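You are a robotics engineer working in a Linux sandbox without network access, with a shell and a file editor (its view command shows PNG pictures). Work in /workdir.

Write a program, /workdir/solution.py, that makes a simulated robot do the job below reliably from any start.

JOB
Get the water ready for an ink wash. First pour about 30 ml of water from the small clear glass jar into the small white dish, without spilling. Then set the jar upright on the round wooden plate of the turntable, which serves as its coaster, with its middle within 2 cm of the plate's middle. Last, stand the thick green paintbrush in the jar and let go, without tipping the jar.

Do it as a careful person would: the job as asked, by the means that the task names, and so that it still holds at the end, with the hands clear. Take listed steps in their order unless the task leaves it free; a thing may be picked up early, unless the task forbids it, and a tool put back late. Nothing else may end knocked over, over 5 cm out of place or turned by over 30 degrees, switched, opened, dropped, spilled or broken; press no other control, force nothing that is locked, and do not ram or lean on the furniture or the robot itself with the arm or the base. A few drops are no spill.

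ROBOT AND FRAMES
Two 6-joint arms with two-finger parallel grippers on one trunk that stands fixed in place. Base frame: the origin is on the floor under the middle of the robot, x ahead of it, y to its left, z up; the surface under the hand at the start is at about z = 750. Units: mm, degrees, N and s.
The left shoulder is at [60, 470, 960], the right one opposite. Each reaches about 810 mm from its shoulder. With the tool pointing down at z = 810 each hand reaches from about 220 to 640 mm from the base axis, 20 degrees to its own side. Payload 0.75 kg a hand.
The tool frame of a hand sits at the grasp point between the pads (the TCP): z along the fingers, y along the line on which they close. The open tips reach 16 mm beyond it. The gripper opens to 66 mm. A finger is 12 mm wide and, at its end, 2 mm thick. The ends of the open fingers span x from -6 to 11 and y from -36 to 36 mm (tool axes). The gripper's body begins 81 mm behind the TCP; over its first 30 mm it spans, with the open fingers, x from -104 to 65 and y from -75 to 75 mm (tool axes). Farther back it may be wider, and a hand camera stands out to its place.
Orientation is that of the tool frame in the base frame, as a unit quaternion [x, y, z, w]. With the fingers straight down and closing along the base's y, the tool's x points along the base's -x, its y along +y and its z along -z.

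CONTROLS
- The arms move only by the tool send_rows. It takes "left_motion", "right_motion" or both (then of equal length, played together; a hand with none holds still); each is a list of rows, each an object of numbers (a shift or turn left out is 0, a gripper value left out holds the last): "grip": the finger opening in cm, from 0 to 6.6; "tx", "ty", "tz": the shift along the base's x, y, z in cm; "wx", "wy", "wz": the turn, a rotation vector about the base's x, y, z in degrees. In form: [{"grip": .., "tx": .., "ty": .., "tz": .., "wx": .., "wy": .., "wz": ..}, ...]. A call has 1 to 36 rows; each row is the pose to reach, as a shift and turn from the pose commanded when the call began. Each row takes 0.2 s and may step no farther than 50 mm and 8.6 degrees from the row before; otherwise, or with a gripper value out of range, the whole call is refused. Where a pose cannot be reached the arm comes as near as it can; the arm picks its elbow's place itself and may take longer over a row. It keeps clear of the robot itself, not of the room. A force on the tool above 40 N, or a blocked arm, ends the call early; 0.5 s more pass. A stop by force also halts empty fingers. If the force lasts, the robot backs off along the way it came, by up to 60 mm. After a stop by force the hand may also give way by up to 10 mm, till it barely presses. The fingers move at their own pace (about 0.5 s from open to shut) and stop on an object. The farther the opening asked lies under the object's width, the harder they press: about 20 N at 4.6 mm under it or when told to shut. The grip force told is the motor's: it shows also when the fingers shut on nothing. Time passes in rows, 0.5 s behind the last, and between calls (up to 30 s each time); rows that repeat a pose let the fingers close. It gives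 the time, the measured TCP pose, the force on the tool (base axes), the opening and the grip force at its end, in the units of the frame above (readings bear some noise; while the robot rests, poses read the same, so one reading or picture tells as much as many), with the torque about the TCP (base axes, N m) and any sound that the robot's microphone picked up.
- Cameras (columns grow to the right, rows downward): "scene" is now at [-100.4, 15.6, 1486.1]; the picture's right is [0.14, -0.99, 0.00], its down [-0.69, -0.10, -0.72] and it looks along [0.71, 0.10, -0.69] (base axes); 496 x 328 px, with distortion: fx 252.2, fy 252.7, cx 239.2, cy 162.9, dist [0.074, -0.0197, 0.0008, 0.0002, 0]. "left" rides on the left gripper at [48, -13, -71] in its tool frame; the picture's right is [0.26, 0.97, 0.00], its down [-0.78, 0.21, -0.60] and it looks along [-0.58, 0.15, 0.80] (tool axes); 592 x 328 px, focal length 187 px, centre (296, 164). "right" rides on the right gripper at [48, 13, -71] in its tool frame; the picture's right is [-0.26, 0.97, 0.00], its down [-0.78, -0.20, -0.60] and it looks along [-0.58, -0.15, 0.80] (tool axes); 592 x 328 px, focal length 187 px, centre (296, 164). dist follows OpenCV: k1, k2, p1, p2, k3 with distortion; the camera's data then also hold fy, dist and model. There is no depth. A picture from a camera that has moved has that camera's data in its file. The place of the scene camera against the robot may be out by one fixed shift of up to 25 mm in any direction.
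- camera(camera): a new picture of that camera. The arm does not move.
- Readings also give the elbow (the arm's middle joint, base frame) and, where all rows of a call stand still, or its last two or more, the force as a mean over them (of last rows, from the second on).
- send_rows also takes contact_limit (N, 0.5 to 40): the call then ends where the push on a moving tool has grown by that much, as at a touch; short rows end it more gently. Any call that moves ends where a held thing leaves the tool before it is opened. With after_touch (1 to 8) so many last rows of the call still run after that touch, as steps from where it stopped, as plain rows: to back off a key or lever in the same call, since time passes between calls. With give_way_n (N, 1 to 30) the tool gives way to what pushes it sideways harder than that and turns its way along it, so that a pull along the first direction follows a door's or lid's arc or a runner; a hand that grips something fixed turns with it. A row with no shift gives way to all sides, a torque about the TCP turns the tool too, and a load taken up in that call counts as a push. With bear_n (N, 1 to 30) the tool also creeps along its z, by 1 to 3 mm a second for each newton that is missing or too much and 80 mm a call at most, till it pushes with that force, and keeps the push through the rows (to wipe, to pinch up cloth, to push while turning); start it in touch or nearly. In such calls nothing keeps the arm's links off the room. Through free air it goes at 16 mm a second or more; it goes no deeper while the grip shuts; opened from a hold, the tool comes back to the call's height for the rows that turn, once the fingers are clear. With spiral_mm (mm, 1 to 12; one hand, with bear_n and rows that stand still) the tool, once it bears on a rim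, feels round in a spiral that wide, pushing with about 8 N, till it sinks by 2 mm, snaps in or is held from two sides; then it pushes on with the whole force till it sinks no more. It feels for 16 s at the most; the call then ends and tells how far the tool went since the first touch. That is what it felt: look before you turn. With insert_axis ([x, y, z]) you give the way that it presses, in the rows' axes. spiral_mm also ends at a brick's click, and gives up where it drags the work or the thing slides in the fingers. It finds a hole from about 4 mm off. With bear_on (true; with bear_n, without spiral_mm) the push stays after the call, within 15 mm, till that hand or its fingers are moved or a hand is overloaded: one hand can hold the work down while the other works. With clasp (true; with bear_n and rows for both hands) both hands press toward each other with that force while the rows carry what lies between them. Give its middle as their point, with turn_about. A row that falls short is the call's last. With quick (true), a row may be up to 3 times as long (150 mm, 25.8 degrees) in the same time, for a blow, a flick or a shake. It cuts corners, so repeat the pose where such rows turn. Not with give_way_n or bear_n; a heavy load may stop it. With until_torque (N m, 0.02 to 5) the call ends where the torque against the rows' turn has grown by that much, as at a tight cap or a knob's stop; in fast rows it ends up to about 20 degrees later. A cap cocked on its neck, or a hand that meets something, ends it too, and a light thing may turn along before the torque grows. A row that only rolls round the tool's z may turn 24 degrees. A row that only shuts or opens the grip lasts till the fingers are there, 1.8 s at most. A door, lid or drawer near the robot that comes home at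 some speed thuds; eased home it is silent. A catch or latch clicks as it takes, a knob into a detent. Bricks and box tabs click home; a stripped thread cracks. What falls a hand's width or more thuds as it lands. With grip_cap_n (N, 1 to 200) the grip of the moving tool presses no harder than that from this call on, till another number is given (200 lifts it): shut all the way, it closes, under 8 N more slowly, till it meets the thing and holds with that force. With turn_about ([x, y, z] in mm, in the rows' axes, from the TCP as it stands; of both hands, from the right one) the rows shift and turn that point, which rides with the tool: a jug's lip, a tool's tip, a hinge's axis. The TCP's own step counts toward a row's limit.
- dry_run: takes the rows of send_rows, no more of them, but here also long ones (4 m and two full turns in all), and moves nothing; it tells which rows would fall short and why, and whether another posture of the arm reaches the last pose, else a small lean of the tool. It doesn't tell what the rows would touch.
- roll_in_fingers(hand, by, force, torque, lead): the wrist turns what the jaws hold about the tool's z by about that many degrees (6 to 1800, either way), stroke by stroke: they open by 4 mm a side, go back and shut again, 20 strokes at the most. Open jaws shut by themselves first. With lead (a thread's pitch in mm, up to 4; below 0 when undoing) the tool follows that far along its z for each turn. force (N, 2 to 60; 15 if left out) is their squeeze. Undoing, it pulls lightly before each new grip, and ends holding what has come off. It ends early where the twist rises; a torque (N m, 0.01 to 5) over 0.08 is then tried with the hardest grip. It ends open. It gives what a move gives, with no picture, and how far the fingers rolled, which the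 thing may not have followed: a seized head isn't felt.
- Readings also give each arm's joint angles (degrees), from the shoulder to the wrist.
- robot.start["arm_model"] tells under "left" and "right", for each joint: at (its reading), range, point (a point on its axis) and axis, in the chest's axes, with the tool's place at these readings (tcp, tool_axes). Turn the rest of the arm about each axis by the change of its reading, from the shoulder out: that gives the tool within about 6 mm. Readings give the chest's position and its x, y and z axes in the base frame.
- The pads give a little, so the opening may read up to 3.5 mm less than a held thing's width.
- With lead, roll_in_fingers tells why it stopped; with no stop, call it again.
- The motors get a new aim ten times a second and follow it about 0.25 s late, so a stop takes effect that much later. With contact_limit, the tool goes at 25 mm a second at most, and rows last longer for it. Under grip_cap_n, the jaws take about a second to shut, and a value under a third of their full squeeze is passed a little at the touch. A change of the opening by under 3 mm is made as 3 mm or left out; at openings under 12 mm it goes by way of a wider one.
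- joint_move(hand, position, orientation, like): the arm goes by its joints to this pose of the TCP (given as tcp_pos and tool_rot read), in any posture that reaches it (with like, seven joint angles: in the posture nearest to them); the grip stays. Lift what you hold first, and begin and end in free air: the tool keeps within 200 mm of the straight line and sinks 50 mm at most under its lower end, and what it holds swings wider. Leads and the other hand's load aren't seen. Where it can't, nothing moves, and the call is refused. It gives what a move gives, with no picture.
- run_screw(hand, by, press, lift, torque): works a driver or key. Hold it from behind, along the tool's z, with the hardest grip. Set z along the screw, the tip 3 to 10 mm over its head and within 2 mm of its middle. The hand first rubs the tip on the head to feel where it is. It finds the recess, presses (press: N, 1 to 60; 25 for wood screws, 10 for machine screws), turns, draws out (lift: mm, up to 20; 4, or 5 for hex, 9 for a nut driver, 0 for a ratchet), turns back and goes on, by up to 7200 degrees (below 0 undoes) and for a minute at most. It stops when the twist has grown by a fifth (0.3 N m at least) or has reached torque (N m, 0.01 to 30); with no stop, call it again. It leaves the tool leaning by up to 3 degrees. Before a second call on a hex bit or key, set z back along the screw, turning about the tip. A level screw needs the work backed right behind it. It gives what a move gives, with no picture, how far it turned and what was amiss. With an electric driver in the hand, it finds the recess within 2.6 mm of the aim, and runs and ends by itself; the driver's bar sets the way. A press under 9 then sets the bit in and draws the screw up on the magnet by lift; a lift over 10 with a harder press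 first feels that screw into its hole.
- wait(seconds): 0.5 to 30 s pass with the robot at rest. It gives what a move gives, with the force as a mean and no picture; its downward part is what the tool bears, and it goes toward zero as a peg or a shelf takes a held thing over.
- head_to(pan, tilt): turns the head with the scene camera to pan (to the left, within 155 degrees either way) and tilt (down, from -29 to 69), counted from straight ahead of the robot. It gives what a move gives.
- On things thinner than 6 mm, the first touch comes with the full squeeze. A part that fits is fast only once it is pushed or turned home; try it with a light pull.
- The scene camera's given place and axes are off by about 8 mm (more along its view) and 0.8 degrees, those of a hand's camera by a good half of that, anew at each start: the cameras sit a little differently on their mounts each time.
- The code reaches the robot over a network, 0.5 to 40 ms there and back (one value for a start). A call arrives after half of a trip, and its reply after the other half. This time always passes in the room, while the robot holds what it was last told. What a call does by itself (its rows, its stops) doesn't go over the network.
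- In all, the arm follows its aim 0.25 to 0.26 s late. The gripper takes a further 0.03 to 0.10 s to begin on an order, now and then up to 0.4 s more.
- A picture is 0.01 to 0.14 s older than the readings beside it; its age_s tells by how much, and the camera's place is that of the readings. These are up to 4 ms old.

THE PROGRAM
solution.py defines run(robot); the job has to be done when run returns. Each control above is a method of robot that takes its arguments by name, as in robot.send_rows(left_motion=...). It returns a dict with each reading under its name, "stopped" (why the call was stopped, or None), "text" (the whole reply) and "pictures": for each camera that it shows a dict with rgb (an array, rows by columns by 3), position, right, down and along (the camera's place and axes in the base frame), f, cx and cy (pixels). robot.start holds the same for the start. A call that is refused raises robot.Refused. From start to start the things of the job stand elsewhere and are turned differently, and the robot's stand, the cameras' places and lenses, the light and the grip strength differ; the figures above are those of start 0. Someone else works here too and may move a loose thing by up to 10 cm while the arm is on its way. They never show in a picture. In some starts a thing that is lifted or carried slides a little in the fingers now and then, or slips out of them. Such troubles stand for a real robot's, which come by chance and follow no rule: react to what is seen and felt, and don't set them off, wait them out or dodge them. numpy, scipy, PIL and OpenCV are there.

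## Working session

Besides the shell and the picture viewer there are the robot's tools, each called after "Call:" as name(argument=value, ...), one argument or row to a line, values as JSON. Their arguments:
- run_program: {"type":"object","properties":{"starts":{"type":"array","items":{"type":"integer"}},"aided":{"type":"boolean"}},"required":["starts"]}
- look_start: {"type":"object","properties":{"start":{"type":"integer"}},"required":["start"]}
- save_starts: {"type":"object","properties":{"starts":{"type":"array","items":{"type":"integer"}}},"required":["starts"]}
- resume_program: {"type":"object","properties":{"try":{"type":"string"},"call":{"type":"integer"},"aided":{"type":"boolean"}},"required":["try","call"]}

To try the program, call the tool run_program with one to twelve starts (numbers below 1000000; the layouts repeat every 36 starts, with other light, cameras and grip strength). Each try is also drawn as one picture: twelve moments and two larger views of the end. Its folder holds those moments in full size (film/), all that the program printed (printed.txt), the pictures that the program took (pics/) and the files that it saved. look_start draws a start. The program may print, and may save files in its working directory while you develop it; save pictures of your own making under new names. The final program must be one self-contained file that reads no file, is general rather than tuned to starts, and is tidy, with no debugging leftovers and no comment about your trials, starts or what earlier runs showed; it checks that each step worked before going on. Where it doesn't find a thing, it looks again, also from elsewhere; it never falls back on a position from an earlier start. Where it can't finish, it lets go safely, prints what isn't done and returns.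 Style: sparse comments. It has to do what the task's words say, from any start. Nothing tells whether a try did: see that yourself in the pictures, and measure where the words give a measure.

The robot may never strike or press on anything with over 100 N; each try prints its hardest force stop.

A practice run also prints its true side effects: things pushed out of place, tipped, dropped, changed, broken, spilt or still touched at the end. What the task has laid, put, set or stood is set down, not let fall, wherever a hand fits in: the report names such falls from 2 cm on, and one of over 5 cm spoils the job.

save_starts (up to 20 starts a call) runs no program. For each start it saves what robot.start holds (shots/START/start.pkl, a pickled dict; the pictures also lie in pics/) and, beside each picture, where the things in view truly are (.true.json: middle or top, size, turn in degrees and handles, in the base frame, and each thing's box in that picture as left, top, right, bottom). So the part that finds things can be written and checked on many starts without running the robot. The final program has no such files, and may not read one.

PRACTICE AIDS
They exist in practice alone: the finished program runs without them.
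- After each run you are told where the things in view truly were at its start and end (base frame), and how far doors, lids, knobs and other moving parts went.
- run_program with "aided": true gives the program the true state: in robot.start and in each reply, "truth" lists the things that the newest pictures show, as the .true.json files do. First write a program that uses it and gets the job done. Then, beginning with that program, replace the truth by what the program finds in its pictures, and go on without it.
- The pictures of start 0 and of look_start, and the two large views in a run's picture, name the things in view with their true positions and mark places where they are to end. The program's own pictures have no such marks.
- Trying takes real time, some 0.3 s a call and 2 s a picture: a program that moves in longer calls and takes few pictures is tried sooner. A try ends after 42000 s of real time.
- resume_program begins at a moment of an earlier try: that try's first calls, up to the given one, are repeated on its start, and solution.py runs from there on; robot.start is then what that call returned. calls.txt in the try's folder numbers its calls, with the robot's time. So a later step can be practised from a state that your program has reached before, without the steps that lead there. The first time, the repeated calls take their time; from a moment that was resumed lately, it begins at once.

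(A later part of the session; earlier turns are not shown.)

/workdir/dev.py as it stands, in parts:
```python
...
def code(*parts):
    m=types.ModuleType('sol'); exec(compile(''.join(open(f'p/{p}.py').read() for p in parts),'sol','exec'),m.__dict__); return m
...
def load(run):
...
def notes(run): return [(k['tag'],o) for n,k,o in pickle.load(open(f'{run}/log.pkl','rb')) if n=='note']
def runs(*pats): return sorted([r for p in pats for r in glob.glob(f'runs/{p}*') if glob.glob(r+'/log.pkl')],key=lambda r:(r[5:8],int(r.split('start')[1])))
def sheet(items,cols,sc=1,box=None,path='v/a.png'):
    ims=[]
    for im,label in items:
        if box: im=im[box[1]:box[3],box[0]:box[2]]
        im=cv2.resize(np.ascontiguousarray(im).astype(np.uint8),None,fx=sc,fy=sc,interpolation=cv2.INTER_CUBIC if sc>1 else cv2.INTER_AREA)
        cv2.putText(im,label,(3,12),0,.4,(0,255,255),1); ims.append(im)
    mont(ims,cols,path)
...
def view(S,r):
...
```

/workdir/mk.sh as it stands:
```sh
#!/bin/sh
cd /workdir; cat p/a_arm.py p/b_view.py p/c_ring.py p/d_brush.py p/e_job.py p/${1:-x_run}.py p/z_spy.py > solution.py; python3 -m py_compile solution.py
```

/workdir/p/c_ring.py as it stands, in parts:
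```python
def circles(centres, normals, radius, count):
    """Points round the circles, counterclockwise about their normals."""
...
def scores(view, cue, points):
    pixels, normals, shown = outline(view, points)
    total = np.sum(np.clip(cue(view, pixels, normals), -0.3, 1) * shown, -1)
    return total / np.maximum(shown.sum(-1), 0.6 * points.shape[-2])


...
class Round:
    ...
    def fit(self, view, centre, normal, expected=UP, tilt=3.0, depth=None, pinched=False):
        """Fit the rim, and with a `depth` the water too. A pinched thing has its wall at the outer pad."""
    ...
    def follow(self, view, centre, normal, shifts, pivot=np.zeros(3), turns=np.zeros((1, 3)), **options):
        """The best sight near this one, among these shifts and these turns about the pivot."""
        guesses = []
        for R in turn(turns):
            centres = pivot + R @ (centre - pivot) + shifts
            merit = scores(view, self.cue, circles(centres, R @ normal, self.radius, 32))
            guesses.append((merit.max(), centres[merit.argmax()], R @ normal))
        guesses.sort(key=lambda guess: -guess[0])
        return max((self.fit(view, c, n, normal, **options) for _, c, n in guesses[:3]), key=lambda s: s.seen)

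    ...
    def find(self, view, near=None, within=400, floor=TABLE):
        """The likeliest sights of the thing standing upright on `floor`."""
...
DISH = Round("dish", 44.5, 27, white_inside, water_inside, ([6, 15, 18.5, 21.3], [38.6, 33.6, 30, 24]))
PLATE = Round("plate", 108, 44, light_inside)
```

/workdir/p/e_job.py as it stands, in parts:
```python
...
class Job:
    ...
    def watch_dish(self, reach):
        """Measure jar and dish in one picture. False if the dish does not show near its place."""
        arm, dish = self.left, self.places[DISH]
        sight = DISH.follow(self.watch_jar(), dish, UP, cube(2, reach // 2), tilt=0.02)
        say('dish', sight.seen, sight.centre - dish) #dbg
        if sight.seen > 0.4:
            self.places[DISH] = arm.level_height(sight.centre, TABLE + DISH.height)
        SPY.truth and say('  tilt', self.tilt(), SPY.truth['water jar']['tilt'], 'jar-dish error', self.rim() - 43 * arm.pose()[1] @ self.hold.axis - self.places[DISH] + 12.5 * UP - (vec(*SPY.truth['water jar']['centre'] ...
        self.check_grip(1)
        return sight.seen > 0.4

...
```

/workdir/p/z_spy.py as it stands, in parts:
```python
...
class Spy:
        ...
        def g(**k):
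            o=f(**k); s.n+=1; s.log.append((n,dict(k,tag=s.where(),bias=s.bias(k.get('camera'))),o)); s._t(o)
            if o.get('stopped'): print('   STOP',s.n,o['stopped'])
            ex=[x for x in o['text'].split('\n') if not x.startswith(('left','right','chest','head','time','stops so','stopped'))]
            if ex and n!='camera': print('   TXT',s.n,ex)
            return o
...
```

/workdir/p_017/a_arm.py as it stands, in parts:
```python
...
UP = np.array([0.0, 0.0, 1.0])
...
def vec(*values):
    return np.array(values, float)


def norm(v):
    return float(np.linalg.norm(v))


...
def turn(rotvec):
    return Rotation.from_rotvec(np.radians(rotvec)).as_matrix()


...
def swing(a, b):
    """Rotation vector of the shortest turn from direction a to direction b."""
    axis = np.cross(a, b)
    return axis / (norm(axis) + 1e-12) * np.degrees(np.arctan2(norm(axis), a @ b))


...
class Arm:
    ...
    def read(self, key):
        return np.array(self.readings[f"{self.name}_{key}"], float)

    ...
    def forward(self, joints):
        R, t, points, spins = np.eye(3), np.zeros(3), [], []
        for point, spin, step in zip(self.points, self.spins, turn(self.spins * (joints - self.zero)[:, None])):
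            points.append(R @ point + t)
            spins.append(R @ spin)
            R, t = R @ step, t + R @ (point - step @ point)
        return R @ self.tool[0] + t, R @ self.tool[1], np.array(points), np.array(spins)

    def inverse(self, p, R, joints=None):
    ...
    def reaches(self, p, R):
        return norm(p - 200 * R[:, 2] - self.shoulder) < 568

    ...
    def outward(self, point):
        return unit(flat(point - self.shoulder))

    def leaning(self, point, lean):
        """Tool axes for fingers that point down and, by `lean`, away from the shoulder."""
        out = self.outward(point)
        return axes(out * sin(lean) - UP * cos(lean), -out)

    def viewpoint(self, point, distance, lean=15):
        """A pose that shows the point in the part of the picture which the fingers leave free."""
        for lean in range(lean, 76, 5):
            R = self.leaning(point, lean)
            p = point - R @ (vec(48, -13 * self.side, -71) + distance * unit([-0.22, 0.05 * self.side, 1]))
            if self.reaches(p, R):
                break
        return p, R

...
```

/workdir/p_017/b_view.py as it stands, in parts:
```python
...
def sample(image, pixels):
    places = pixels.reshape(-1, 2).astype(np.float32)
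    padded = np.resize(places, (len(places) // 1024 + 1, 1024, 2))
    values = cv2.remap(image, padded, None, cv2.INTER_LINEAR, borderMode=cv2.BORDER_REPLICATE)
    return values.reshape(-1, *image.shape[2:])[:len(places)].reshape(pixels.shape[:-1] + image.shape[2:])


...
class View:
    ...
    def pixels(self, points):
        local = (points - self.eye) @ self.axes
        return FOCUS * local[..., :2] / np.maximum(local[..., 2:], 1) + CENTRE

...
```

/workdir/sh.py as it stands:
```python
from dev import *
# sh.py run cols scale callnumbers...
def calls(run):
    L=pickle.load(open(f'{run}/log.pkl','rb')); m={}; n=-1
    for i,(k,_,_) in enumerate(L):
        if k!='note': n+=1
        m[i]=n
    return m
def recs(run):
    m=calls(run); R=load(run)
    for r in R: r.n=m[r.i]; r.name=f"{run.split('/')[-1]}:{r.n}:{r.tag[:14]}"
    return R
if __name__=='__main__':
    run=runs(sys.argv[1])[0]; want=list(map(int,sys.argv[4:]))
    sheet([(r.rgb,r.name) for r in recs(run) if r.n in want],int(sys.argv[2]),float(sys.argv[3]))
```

Call:
run_program(
  starts=[40,41,42,43,44,45,46,47,48,49,50,51],
  aided=true,
)

```text
start 40: the program ran to its end; ended at 86 s after 62 calls; force stops 0; side effects: none; picture: runs/019_start40/film.png
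truly, at the start (base frame, mm): water jar middle [360.0, 80.0, 794.0], turned -39.0 degrees; mixing dish middle [578.0, 336.0, 765.0], turned -92.0 degrees; turntable top [470.0, -100.0, 795.0], turned -90.0 degrees; ink brush middle [470.0, -250.0, 756.0], turned -90.0 degrees; turntable plate middle [470.0, -100.0, 788.0], turned to -0.0 degrees (shut 0.0, open 360.0)
truly, at the end (base frame, mm): water jar middle [360.0, 36.0, 794.0], turned -53.0 degrees; mixing dish middle [578.0, 336.0, 765.0], turned -92.0 degrees; turntable top [470.0, -100.0, 795.0], turned -90.0 degrees; ink brush middle [470.0, -250.0, 756.0], turned -90.0 degrees; turntable plate middle [470.0, -100.0, 788.0], turned to -0.0 degrees (shut 0.0, open 360.0)
truly, parts that move: turntable plate turns from 0 (shut) to 360 (open) degrees: -0 at the start, -0 to -0 on the way, -0 at the end

start 41: the program ran to its end; ended at 127 s after 103 calls; force stops 0; side effects: none; picture: runs/019_start41/film.png
truly, at the start (base frame, mm): water jar middle [629.0, 137.0, 794.0], turned 9.0 degrees; mixing dish middle [528.0, 305.0, 765.0], turned 106.0 degrees; turntable top [520.0, -100.0, 795.0], turned -90.0 degrees; ink brush middle [520.0, -250.0, 756.0], turned -90.0 degrees; turntable plate middle [520.0, -100.0, 788.0], turned to -0.0 degrees (shut 0.0, open 360.0)
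truly, at the end (base frame, mm): water jar middle [420.0, 37.0, 794.0], turned -1.0 degrees; mixing dish middle [528.0, 305.0, 765.0], turned 106.0 degrees; turntable top [520.0, -100.0, 795.0], turned -90.0 degrees; ink brush middle [520.0, -250.0, 756.0], turned -90.0 degrees
truly, parts that move: turntable plate turns from 0 (shut) to 360 (open) degrees: -0 at the start, -0 to -0 on the way, -0 at the end
recover 32 ['take_jar', 'check_grip']

start 42: the program ran to its end; ended at 84 s after 58 calls; force stops 0; side effects: none; picture: runs/019_start42/film.png
truly, at the start (base frame, mm): water jar middle [412.0, 49.0, 794.0], turned 109.0 degrees; mixing dish middle [366.0, 220.0, 765.0], turned 132.0 degrees; turntable top [470.0, -100.0, 795.0], turned -90.0 degrees; ink brush middle [470.0, -250.0, 756.0], turned -90.0 degrees; turntable plate middle [470.0, -100.0, 788.0], turned to -0.0 degrees (shut 0.0, open 360.0)
truly, at the end (base frame, mm): water jar middle [363.0, 38.0, 794.0], turned 104.0 degrees; mixing dish middle [366.0, 220.0, 765.0], turned 132.0 degrees; turntable top [470.0, -100.0, 795.0], turned -90.0 degrees; ink brush middle [470.0, -250.0, 756.0], turned -90.0 degrees; turntable plate middle [470.0, -100.0, 788.0], turned to -0.0 degrees (shut 0.0, open 360.0)
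truly, parts that move: turntable plate turns from 0 (shut) to 360 (open) degrees: -0 at the start, -0 to -0 on the way, -0 at the end

start 43: the program ran to its end; ended at 82 s after 58 calls; force stops 0; side effects: none; picture: runs/019_start43/film.png
truly, at the start (base frame, mm): water jar middle [518.0, 61.0, 794.0], turned 0.0 degrees; mixing dish middle [576.0, 248.0, 765.0], turned -97.0 degrees; turntable top [520.0, -100.0, 795.0], turned -90.0 degrees; ink brush middle [520.0, -250.0, 756.0], turned -90.0 degrees; turntable plate middle [520.0, -100.0, 788.0], turned to -0.0 degrees (shut 0.0, open 360.0)
truly, at the end (base frame, mm): water jar middle [417.0, 40.0, 794.0], turned -19.0 degrees; mixing dish middle [576.0, 248.0, 765.0], turned -97.0 degrees; turntable top [520.0, -100.0, 795.0], turned -90.0 degrees; ink brush middle [520.0, -250.0, 756.0], turned -90.0 degrees
truly, parts that move: turntable plate turns from 0 (shut) to 360 (open) degrees: -0 at the start, -0 to -0 on the way, -0 at the end

start 44: the program ran to its end; ended at 84 s after 63 calls; force stops 0; side effects: none; picture: runs/019_start44/film.png
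truly, at the start (base frame, mm): water jar middle [552.0, 129.0, 794.0], turned 171.0 degrees; mixing dish middle [495.0, 264.0, 765.0], turned -114.0 degrees; turntable top [470.0, -100.0, 795.0], turned -90.0 degrees; ink brush middle [470.0, -250.0, 756.0], turned -90.0 degrees; turntable plate middle [470.0, -100.0, 788.0], turned to -0.0 degrees (shut 0.0, open 360.0)
truly, at the end (base frame, mm): water jar middle [356.0, 30.0, 794.0], turned 154.0 degrees; mixing dish middle [495.0, 264.0, 765.0], turned -114.0 degrees; turntable top [470.0, -100.0, 795.0], turned -90.0 degrees; ink brush middle [470.0, -250.0, 756.0], turned -90.0 degrees; turntable plate middle [470.0, -100.0, 788.0], turned to -0.0 degrees (shut 0.0, open 360.0)
truly, parts that move: turntable plate turns from 0 (shut) to 360 (open) degrees: -0 at the start, -0 to -0 on the way, -0 at the end

start 45: the program ran to its end; ended at 77 s after 55 calls; force stops 0; side effects: none; picture: runs/019_start45/film.png
truly, at the start (base frame, mm): water jar middle [479.0, 96.0, 794.0], turned -18.0 degrees; mixing dish middle [536.0, 228.0, 765.0], turned 152.0 degrees; turntable top [470.0, -50.0, 795.0], turned -90.0 degrees; ink brush middle [470.0, -200.0, 756.0], turned -90.0 degrees; turntable plate middle [470.0, -50.0, 788.0], turned to -0.0 degrees (shut 0.0, open 360.0)
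truly, at the end (base frame, mm): water jar middle [362.0, 81.0, 794.0], turned -32.0 degrees; mixing dish middle [536.0, 228.0, 765.0], turned 151.0 degrees; turntable top [470.0, -51.0, 795.0], turned -89.0 degrees; ink brush middle [470.0, -200.0, 756.0], turned -90.0 degrees
truly, parts that move: turntable plate turns from 0 (shut) to 360 (open) degrees: -0 at the start, -0 to 0.7 on the way, 0.6 at the end

start 46: the program ran to its end; ended at 81 s after 56 calls; force stops 0; side effects: none; picture: runs/019_start46/film.png
truly, at the start (base frame, mm): water jar middle [492.0, 65.0, 794.0], turned 95.0 degrees; mixing dish middle [506.0, 271.0, 765.0], turned -126.0 degrees; turntable top [470.0, -150.0, 795.0], turned -90.0 degrees; ink brush middle [470.0, -300.0, 756.0], turned -90.0 degrees; turntable plate middle [470.0, -150.0, 788.0], turned to -0.0 degrees (shut 0.0, open 360.0)
truly, at the end (base frame, mm): water jar middle [370.0, -18.0, 794.0], turned 75.0 degrees; mixing dish middle [506.0, 271.0, 765.0], turned -126.0 degrees; turntable top [470.0, -150.0, 795.0], turned -90.0 degrees; ink brush middle [470.0, -300.0, 756.0], turned -90.0 degrees; turntable plate middle [470.0, -150.0, 788.0], turned to -0.0 degrees (shut 0.0, open 360.0); model turntable middle [470.0, -150.0, 765.0], turned -90.0 degrees
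truly, parts that move: turntable plate turns from 0 (shut) to 360 (open) degrees: -0 at the start, -0 to -0 on the way, -0 at the end

start 47: the program ran to its end; ended at 82 s after 58 calls; force stops 0; side effects: none; picture: runs/019_start47/film.png
truly, at the start (base frame, mm): water jar middle [550.0, 73.0, 794.0], turned 64.0 degrees; mixing dish middle [398.0, 314.0, 765.0], turned 118.0 degrees; turntable top [470.0, -100.0, 795.0], turned -90.0 degrees; ink brush middle [470.0, -250.0, 756.0], turned -90.0 degrees; turntable plate middle [470.0, -100.0, 788.0], turned to -0.0 degrees (shut 0.0, open 360.0)
truly, at the end (base frame, mm): water jar middle [369.0, 39.0, 794.0], turned 51.0 degrees; mixing dish middle [398.0, 314.0, 765.0], turned 118.0 degrees; turntable top [470.0, -100.0, 795.0], turned -90.0 degrees; ink brush middle [470.0, -250.0, 756.0], turned -90.0 degrees; turntable plate middle [470.0, -100.0, 788.0], turned to -0.0 degrees (shut 0.0, open 360.0)
truly, parts that move: turntable plate turns from 0 (shut) to 360 (open) degrees: -0 at the start, -0 to -0 on the way, -0 at the end

start 48: the program ran to its end; ended at 93 s after 63 calls; force stops 0; side effects: none; picture: runs/019_start48/film.png
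truly, at the start (base frame, mm): water jar middle [467.0, 70.0, 794.0], turned -104.0 degrees; mixing dish middle [372.0, 345.0, 765.0], turned 67.0 degrees; turntable top [420.0, -100.0, 795.0], turned -90.0 degrees; ink brush middle [420.0, -250.0, 756.0], turned -90.0 degrees; turntable plate middle [420.0, -100.0, 788.0], turned to -0.0 degrees (shut 0.0, open 360.0)
truly, at the end (base frame, mm): water jar middle [306.0, 41.0, 794.0], turned -113.0 degrees; mixing dish middle [372.0, 345.0, 765.0], turned 67.0 degrees; turntable top [420.0, -100.0, 795.0], turned -90.0 degrees; ink brush middle [420.0, -250.0, 756.0], turned -90.0 degrees; turntable plate middle [420.0, -100.0, 788.0], turned to -0.0 degrees (shut 0.0, open 360.0)
truly, parts that move: turntable plate turns from 0 (shut) to 360 (open) degrees: -0 at the start, -0 to -0 on the way, -0 at the end

start 49: the program ran to its end; ended at 126 s after 101 calls; force stops 0; side effects: none; picture: runs/019_start49/film.png
truly, at the start (base frame, mm): water jar middle [577.0, 110.0, 794.0], turned -26.0 degrees; mixing dish middle [401.0, 268.0, 765.0], turned 89.0 degrees; turntable top [470.0, -100.0, 795.0], turned -90.0 degrees; ink brush middle [470.0, -250.0, 756.0], turned -90.0 degrees; turntable plate middle [470.0, -100.0, 788.0], turned to -0.0 degrees (shut 0.0, open 360.0)
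truly, at the end (base frame, mm): water jar middle [363.0, 41.0, 794.0], turned -52.0 degrees; mixing dish middle [401.0, 268.0, 765.0], turned 89.0 degrees; turntable top [470.0, -100.0, 795.0], turned -90.0 degrees; ink brush middle [470.0, -250.0, 756.0], turned -90.0 degrees; turntable plate middle [470.0, -100.0, 788.0], turned to -0.0 degrees (shut 0.0, open 360.0)
truly, parts that move: turntable plate turns from 0 (shut) to 360 (open) degrees: -0 at the start, -0 to -0 on the way, -0 at the end
recover 34 ['take_jar', 'check_grip']

start 50: the program ran to its end; ended at 80 s after 55 calls; force stops 0; side effects: none; picture: runs/019_start50/film.png
truly, at the start (base frame, mm): water jar middle [411.0, 146.0, 794.0], turned -116.0 degrees; mixing dish middle [359.0, 347.0, 765.0], turned -19.0 degrees; turntable top [420.0, -50.0, 795.0], turned -90.0 degrees; ink brush middle [420.0, -200.0, 756.0], turned -90.0 degrees; turntable plate middle [420.0, -50.0, 788.0], turned to -0.0 degrees (shut 0.0, open 360.0)
truly, at the end (base frame, mm): water jar middle [310.0, 87.0, 794.0], turned -132.0 degrees; mixing dish middle [359.0, 347.0, 765.0], turned -19.0 degrees; turntable top [420.0, -50.0, 795.0], turned -90.0 degrees; ink brush middle [420.0, -200.0, 756.0], turned -90.0 degrees
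truly, parts that move: turntable plate turns from 0 (shut) to 360 (open) degrees: -0 at the start, -0 to -0 on the way, -0 at the end

start 51: the program ran to its end; ended at 122 s after 90 calls; force stops 0; side effects: none; picture: runs/019_start51/film.png
truly, at the start (base frame, mm): water jar middle [402.0, 96.0, 794.0], turned -1.0 degrees; mixing dish middle [547.0, 302.0, 765.0], turned -78.0 degrees; turntable top [470.0, -150.0, 795.0], turned -90.0 degrees; ink brush middle [470.0, -300.0, 756.0], turned -90.0 degrees; turntable plate middle [470.0, -150.0, 788.0], turned to -0.0 degrees (shut 0.0, open 360.0)
truly, at the end (base frame, mm): water jar middle [370.0, -17.0, 794.0], turned -11.0 degrees; mixing dish middle [547.0, 302.0, 765.0], turned -78.0 degrees; turntable top [470.0, -150.0, 795.0], turned -90.0 degrees; ink brush middle [470.0, -300.0, 756.0], turned -90.0 degrees; turntable plate middle [470.0, -150.0, 788.0], turned to -0.0 degrees (shut 0.0, open 360.0)
truly, parts that move: turntable plate turns from 0 (shut) to 360 (open) degrees: -0 at the start, -0 to -0 on the way, -0 at the end
   STOP 32 stopped in row 6 (left hand): the held thing left the tool; the commanded pose is now the measured one
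recover 32 ['dip', 'carry', 'go']
```

```bash
cd /workdir && cat > wet.py <<'E'
from sh import *
import re
S=code('a_arm','b_view','c_ring')
def plan(r,c):
    v=view(S,r); s=max(S.DISH.find(v,c,100),key=lambda s:s.seen)
    out=v.arm.outward(c); R=S.turn(S.swing(S.UP,s.normal)); g=np.arange(-125,125.)
    P=s.centre+(g[None,:,None]*np.cross(S.UP,out)+g[:,None,None]*out-27*S.UP)@R.T
    px=v.pixels(P); ok=S.sample(v.free,px)>.99
    m=np.zeros(v.grey.shape,np.float32); cv2.fillConvexPoly(m,np.int32(v.pixels(S.circles(s.centre,s.normal,46.5,48)).round()),1)
    return S.sample(v.rgb,px),ok&(S.sample(m,px)<.01)
it=[]; rows=[]
for run in runs(*sys.argv[1:]):
    N=[o for k,o in notes(run) if k=='say']
    var=next((o.split('VAR')[1] for o in N if 'VAR' in o),''); G=[o.split()[-1] for o in N if 'GAUGE' in o]
    rd=[re.findall(r'[\d.]+',o)[1:6] for o in N if '] ready' in o]; err=[o.split('error')[1] for o in N if 'jar-dish' in o]
    rs=[r for r in recs(run) if r.tag.startswith('search<gauge')]; c=np.array(rs[-1].T['mixing dish']['centre'],float)
    def close(r):
        v=view(S,r); return S.norm(v.eye-c)<250 and S.DISH.find(v,c,60)
    a=next(r for r in rs if close(r)); b=rs[-1]
    (A,ma),(B,mb)=plan(a,c),plan(b,c); m=ma&mb
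    la,lb=(np.log(cv2.GaussianBlur(x,(0,0),1.2)+15) for x in(A,B))
    W=np.eye(2,3,dtype=np.float32)
    try: W=cv2.findTransformECC(lb.mean(2),la.mean(2),W,cv2.MOTION_AFFINE,(3,50,1e-5),np.uint8(cv2.erode(np.uint8(m),np.ones((9,9)))),3)[1]
    except cv2.error: pass
    la=cv2.warpAffine(la,W,(250,250),flags=cv2.INTER_LINEAR+cv2.WARP_INVERSE_MAP,borderMode=cv2.BORDER_REPLICATE)
    m=cv2.erode(np.uint8(m),np.ones((3,3)))>0
    d=(lb-la); d=d[...,2]-d[...,0]; d=(d-np.median(d[m]))*m
    w=cv2.morphologyEx(np.uint8(d>.07),cv2.MORPH_OPEN,np.ones((3,3)))
    im=np.clip(B*(1+.0*d[...,None]),0,255); im[w>0]=im[w>0]*.4+np.array([0,255,255])*.6
    it.append((var,im,run[5:8]+':'+run.split('start')[1]+' %d'%w.sum()))
    rows.append((var,run[5:],int(w.sum()),G,rd[-1] if rd else '',err[-1] if err else ''))
for r in sorted(rows): print(*r)
it.sort(key=lambda x:x[0])
sheet([x[1:] for x in it],4,1.3)
E
rm -f v/a.png; python3 wet.py 019
```

```text
 {'AHEAD': -25} 019_start40 1806 ['28.16'] ['47.58', '48', '53.16', '63.40', '37.78']  [ 1.5  0.8 -0.5]
 {'AHEAD': -25} 019_start43 4527 ['27.94'] ['47.90', '49', '53.60', '63.74', '38.39']  [ 3.7  1.  -0.2]
 {'AHEAD': -25} 019_start46 1064 ['27.48'] ['48.13', '48', '54.13', '64.14', '39.14']  [ 1.2 -2.2 -2.1]
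 {'AHEAD': -25} 019_start49 902 ['31.75'] ['49.08', '49', '55.11', '64.88', '40.58']  [ 3.   2.7 -1.6]
 {'AHEAD': -3} 019_start41 1915 ['34.28'] ['49.50', '51', '55.55', '65.22', '41.25']  [ 4.1  1.1 -1.9]
 {'AHEAD': -3} 019_start44 320 ['25.75'] ['49.02', '48', '54.75', '64.61', '40.04']  [-1.6  0.4 -1.5]
 {'AHEAD': -3} 019_start47 12421 ['29.67'] ['48.12', '49', '54.12', '64.13', '39.12']  [ 1.5  1.  -2.8]
 {'AHEAD': -3} 019_start50 213 ['30.80'] ['47.51', '48', '53.80', '63.88', '38.66']  [ 0.1  1.5 -3. ]
 {'DIP': (0.3, 0.45, 0.6, 0.72, 0.83, 0.92, 1, 1, 0.4), 'OVERSHOOT': 4.7} 019_start42 8053 ['30.21'] ['47.22', '47', '53.71', '63.62', '38.54']  [ 3.5 -0.8 -3.3]
 {'DIP': (0.3, 0.45, 0.6, 0.72, 0.83, 0.92, 1, 1, 0.4), 'OVERSHOOT': 4.7} 019_start45 648 ['31.59'] ['47.98', '49', '53.92', '63.78', '38.84']  [ 1.8  0.6 -2.8]
 {'DIP': (0.3, 0.45, 0.6, 0.72, 0.83, 0.92, 1, 1, 0.4), 'OVERSHOOT': 4.7} 019_start48 15356 ['29.34'] ['47.11', '49', '52.64', '62.80', '37.07']  [-2.4  2.7 -3.1]
 {'DIP': (0.3, 0.45, 0.6, 0.72, 0.83, 0.92, 1, 1, 0.4), 'OVERSHOOT': 4.7} 019_start51 965 ['30.50'] ['47.92', '49', '53.84', '63.72', '38.72']  [ 2.5  0.  -2.2]
```

View /workdir/v/a.png

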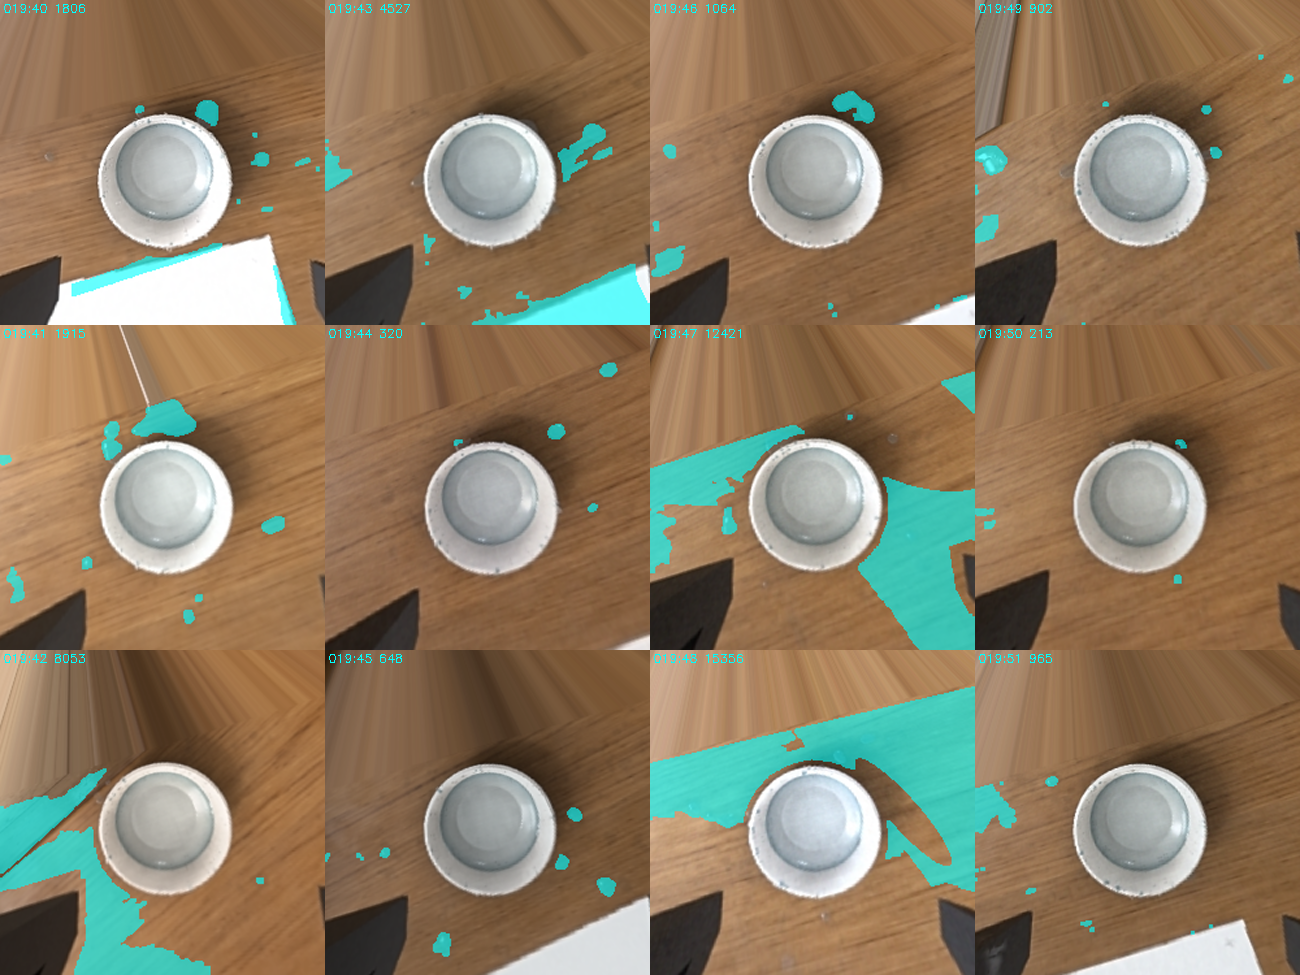

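```bash
cd /workdir && cat > raw.py <<'E'
from sh import *
it=[]
for run in runs(*sys.argv[1:]):
    var=next((o.split('VAR')[1] for k,o in notes(run) if 'VAR' in o),'')
    r=[r for r in recs(run) if r.tag.startswith('search<gauge')][-1]
    f=r.rgb.astype(np.float32); f=np.clip(f+1.2*(f-cv2.GaussianBlur(f,(0,0),6)),0,255)
    it.append((var,f,run[5:8]+':'+run.split('start')[1]+var[:40]))
it.sort(key=lambda x:x[0])
sheet([x[1:] for x in it],4,1.75,(180,0,430,175))
E
rm -f v/a.png; python3 raw.py 019
```

```text
(no output)
```

View /workdir/v/a.png

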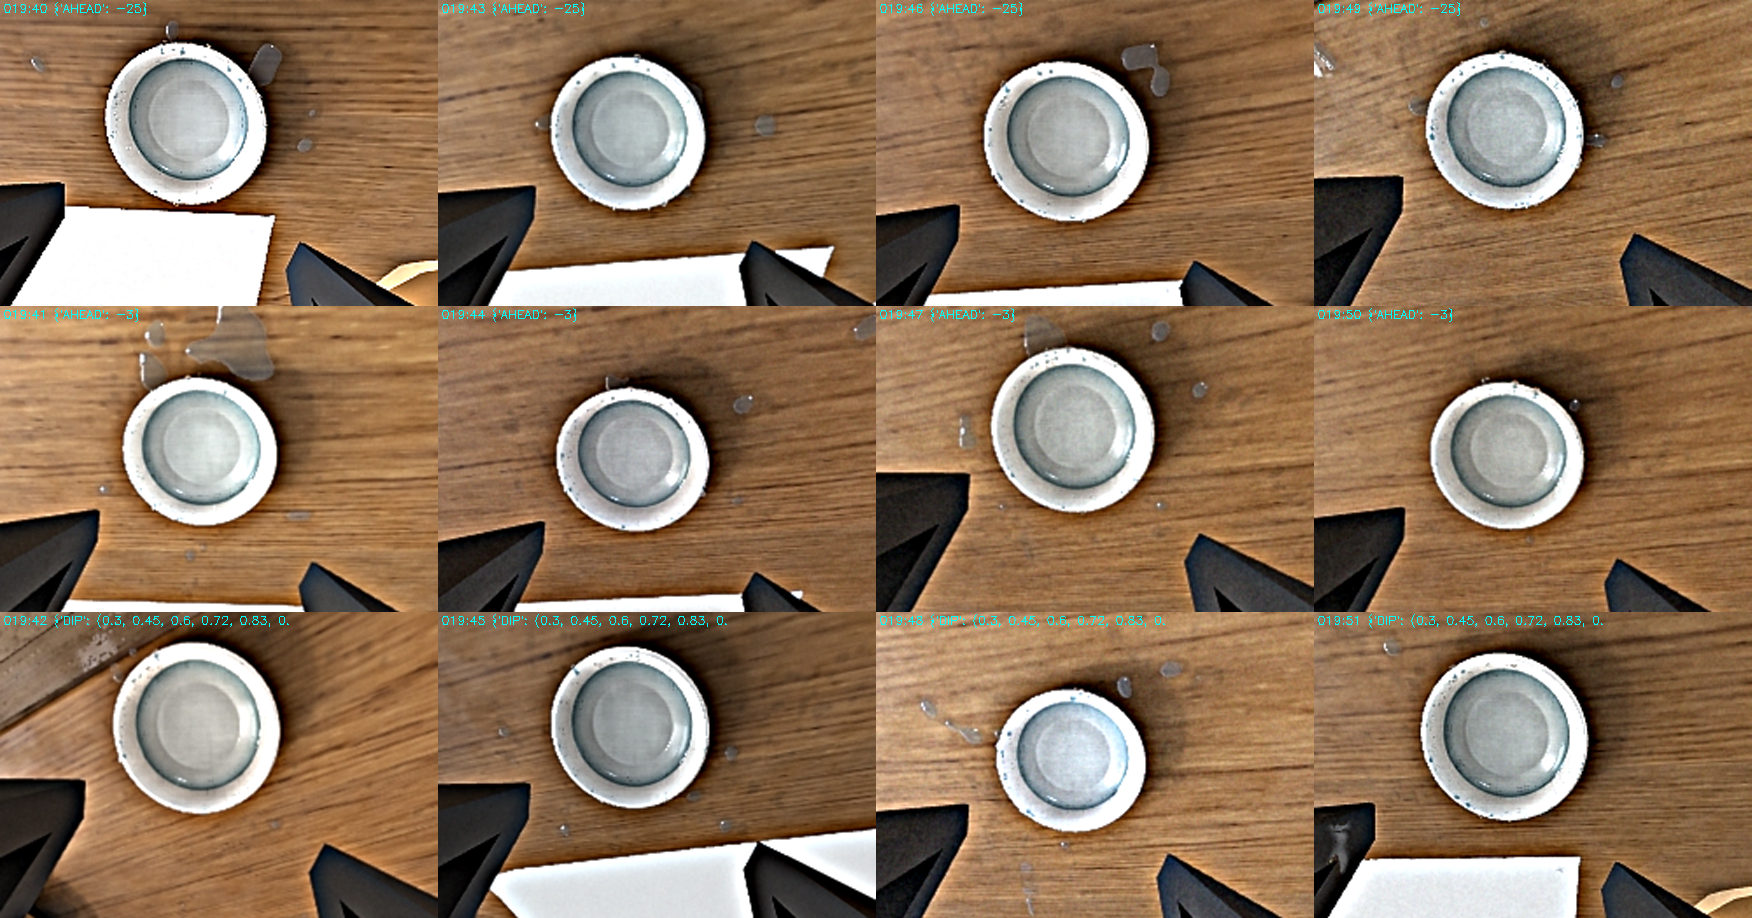

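```bash
cd /workdir && cat > t28.py <<'E'
from sh import *
import re
S=code('a_arm','b_view','c_ring')
it=[]
for run in runs(*sys.argv[1:]):
    N=[o for k,o in notes(run) if k=='say']
    H={int(re.match(r'\[(\d+)\]',o)[1]):o for o in N if '] held ' in o}
    for o in N:
        if '] plate ' not in o: continue
        n=int(re.match(r'\[(\d+)\]',o)[1]); r=next(r for r in recs(run) if r.n==n); v=view(S,r)
        h=[np.array([float(x) for x in m.split()]) for m in re.findall(r'\[([-\d. ]+)\]',H[n])[1:3]]
        rim=v.tcp+v.tool@h[0]; true=np.array(r.T['water jar']['centre'],float)-r.T['turntable plate']['centre']
        c=S.vec(*rim[:2],794)
        sh=np.stack(np.meshgrid(np.arange(-24,25,2),np.arange(-24,25,2),[0]),-1).reshape(-1,3)
        m=S.scores(v,S.light_inside,S.circles(c+sh,S.UP,108,96)); b=c+sh[m.argmax()]
        s=S.PLATE.fit(v,b,S.UP,tilt=.02)
        print(r.name,'prior err',(rim-c-true)[:2],'grid %.2f'%m.max(),(rim-b-true)[:2],'fit %.2f'%s.seen,(rim-s.centre-true)[:2],s.centre[2].round(1))
        im=r.rgb.copy()
        for p in v.pixels(S.circles(b,S.UP,108,60)): cv2.circle(im,tuple(int(x) for x in p),1,(255,0,0),-1)
        it.append((im,r.name))
sheet(it[:6],3,1)
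E
rm -f v/a.png; python3 t28.py 018
```

```text
018_start36:97:watch_jar<plac prior err [0. 8.] grid 0.47 [4. 2.] fit 0.47 [2.2 1.3] 794.9
018_start36:121:watch_jar<plac prior err [0. 5.] grid 0.46 [-6. -3.] fit 0.40 [-0.8  0.6] 794.1
018_start36:148:watch_jar<plac prior err [6. 1.] grid 0.49 [ 0. -1.] fit 0.43 [ 0.7 -0.3] 794.6
018_start37:94:watch_jar<plac prior err [3. 1.] grid 0.65 [ 3. -1.] fit 0.42 [ 1.5 -0.4] 793.9
018_start38:93:watch_jar<plac prior err [11. -3.] grid 0.51 [1. 1.] fit 0.43 [0.4 0.1] 796.1
018_start38:116:watch_jar<plac prior err [14.  1.] grid 0.52 [2. 1.] fit 0.52 [2.  0.3] 795.9
018_start39:97:watch_jar<plac prior err [ 7. -1.] grid 0.50 [1. 1.] fit 0.43 [1.6 0.9] 795.3
018_start39:120:watch_jar<plac prior err [14.  3.] grid 0.51 [-4. -3.] fit 0.47 [-1.3 -1.2] 793.7
```

View /workdir/v/a.png

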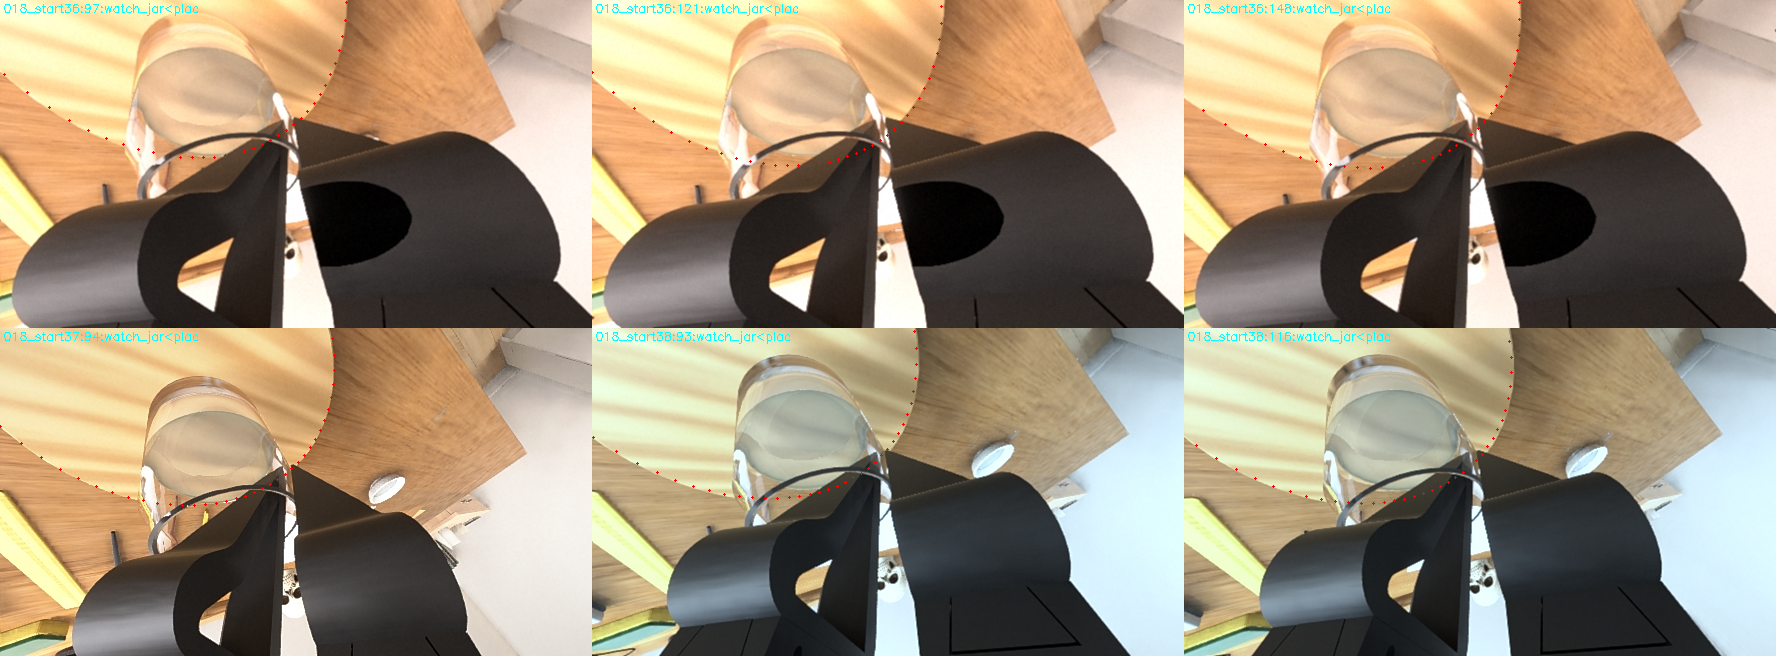

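```bash
cd /workdir && python3 - <<'E'
s=open('p/a_arm.py').read()
s=s.replace('''    def viewpoint(self, point, distance, lean=15):''','''    def viewpoint(self, point, distance, lean=15, yaw=0):''').replace('''            R = self.leaning(point, lean)
            p = point''','''            R = turn(yaw * UP) @ self.leaning(point, lean)
            p = point''')
open('p/a_arm.py','w').write(s)
s=open('p/c_ring.py').read()
s=s.replace('circles(centres, R @ normal, self.radius, 32))','circles(centres, R @ normal, self.radius, int(self.radius)))')
open('p/c_ring.py','w').write(s)
E
cat > t29.py <<'E'
from sh import *
S=code('a_arm','b_view','c_ring')
st=pickle.load(open('shots/0/start.pkl','rb')); a=S.Arm(types.SimpleNamespace(start=st),'left',dict(st))
for x,y in((420,-50),(420,-150),(470,-150),(520,-50),(520,-100)):
    j=S.vec(x,y,881); o=[]
    for yaw,lean in((15,40),(0,40),(-30,40),(-40,40)):
        p,R=a.viewpoint(j+30*S.UP,240,lean,yaw); q=a.inverse(*a.viewpoint(j+30*S.UP,240,lean,0)); q=a.inverse(p,R,q); f=a.forward(q)
        o.append('%d: lean %d ok %d err %.0f %s'%(yaw,round(np.degrees(np.arccos(-R[2,2]))),a.reaches(p,R),S.norm(f[0]-p),q.round().astype(int)[3:]))
    print(x,y,*o,sep=' | ')
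print(a.limits.T)
E
python3 t29.py
```

```text
420 | -50 | 15: lean 40 ok 1 err 0 [-22  44  34] | 0: lean 40 ok 1 err 0 [ 0 38  0] | -30: lean 40 ok 1 err 0 [ 33  57 -58] | -40: lean 40 ok 1 err 0 [ 37  67 -68]
420 | -150 | 15: lean 40 ok 1 err 0 [-18  51  29] | 0: lean 40 ok 1 err 0 [ 0 46  0] | -30: lean 45 ok 1 err 0 [ 36  57 -57] | -40: lean 50 ok 1 err 0 [ 47  65 -72]
470 | -150 | 15: lean 40 ok 1 err 0 [-17  56  26] | 0: lean 40 ok 1 err 0 [ 0 50  0] | -30: lean 50 ok 1 err 0 [ 43  54 -62] | -40: lean 60 ok 1 err 0 [ 61  61 -85]
520 | -50 | 15: lean 40 ok 1 err 0 [-19  49  30] | 0: lean 40 ok 1 err 0 [ 0 44  0] | -30: lean 40 ok 1 err 0 [ 30  62 -51] | -40: lean 45 ok 1 err 0 [ 41  68 -67]
520 | -100 | 15: lean 40 ok 1 err 0 [-17  54  27] | 0: lean 40 ok 1 err 0 [ 0 49  0] | -30: lean 45 ok 1 err 0 [ 35  59 -54] | -40: lean 55 ok 1 err 0 [ 54  63 -78]
[[-175. -104.    2. -175. -105. -175.]
 [ 175.   70.  178.  175.  126.  175.]]
```

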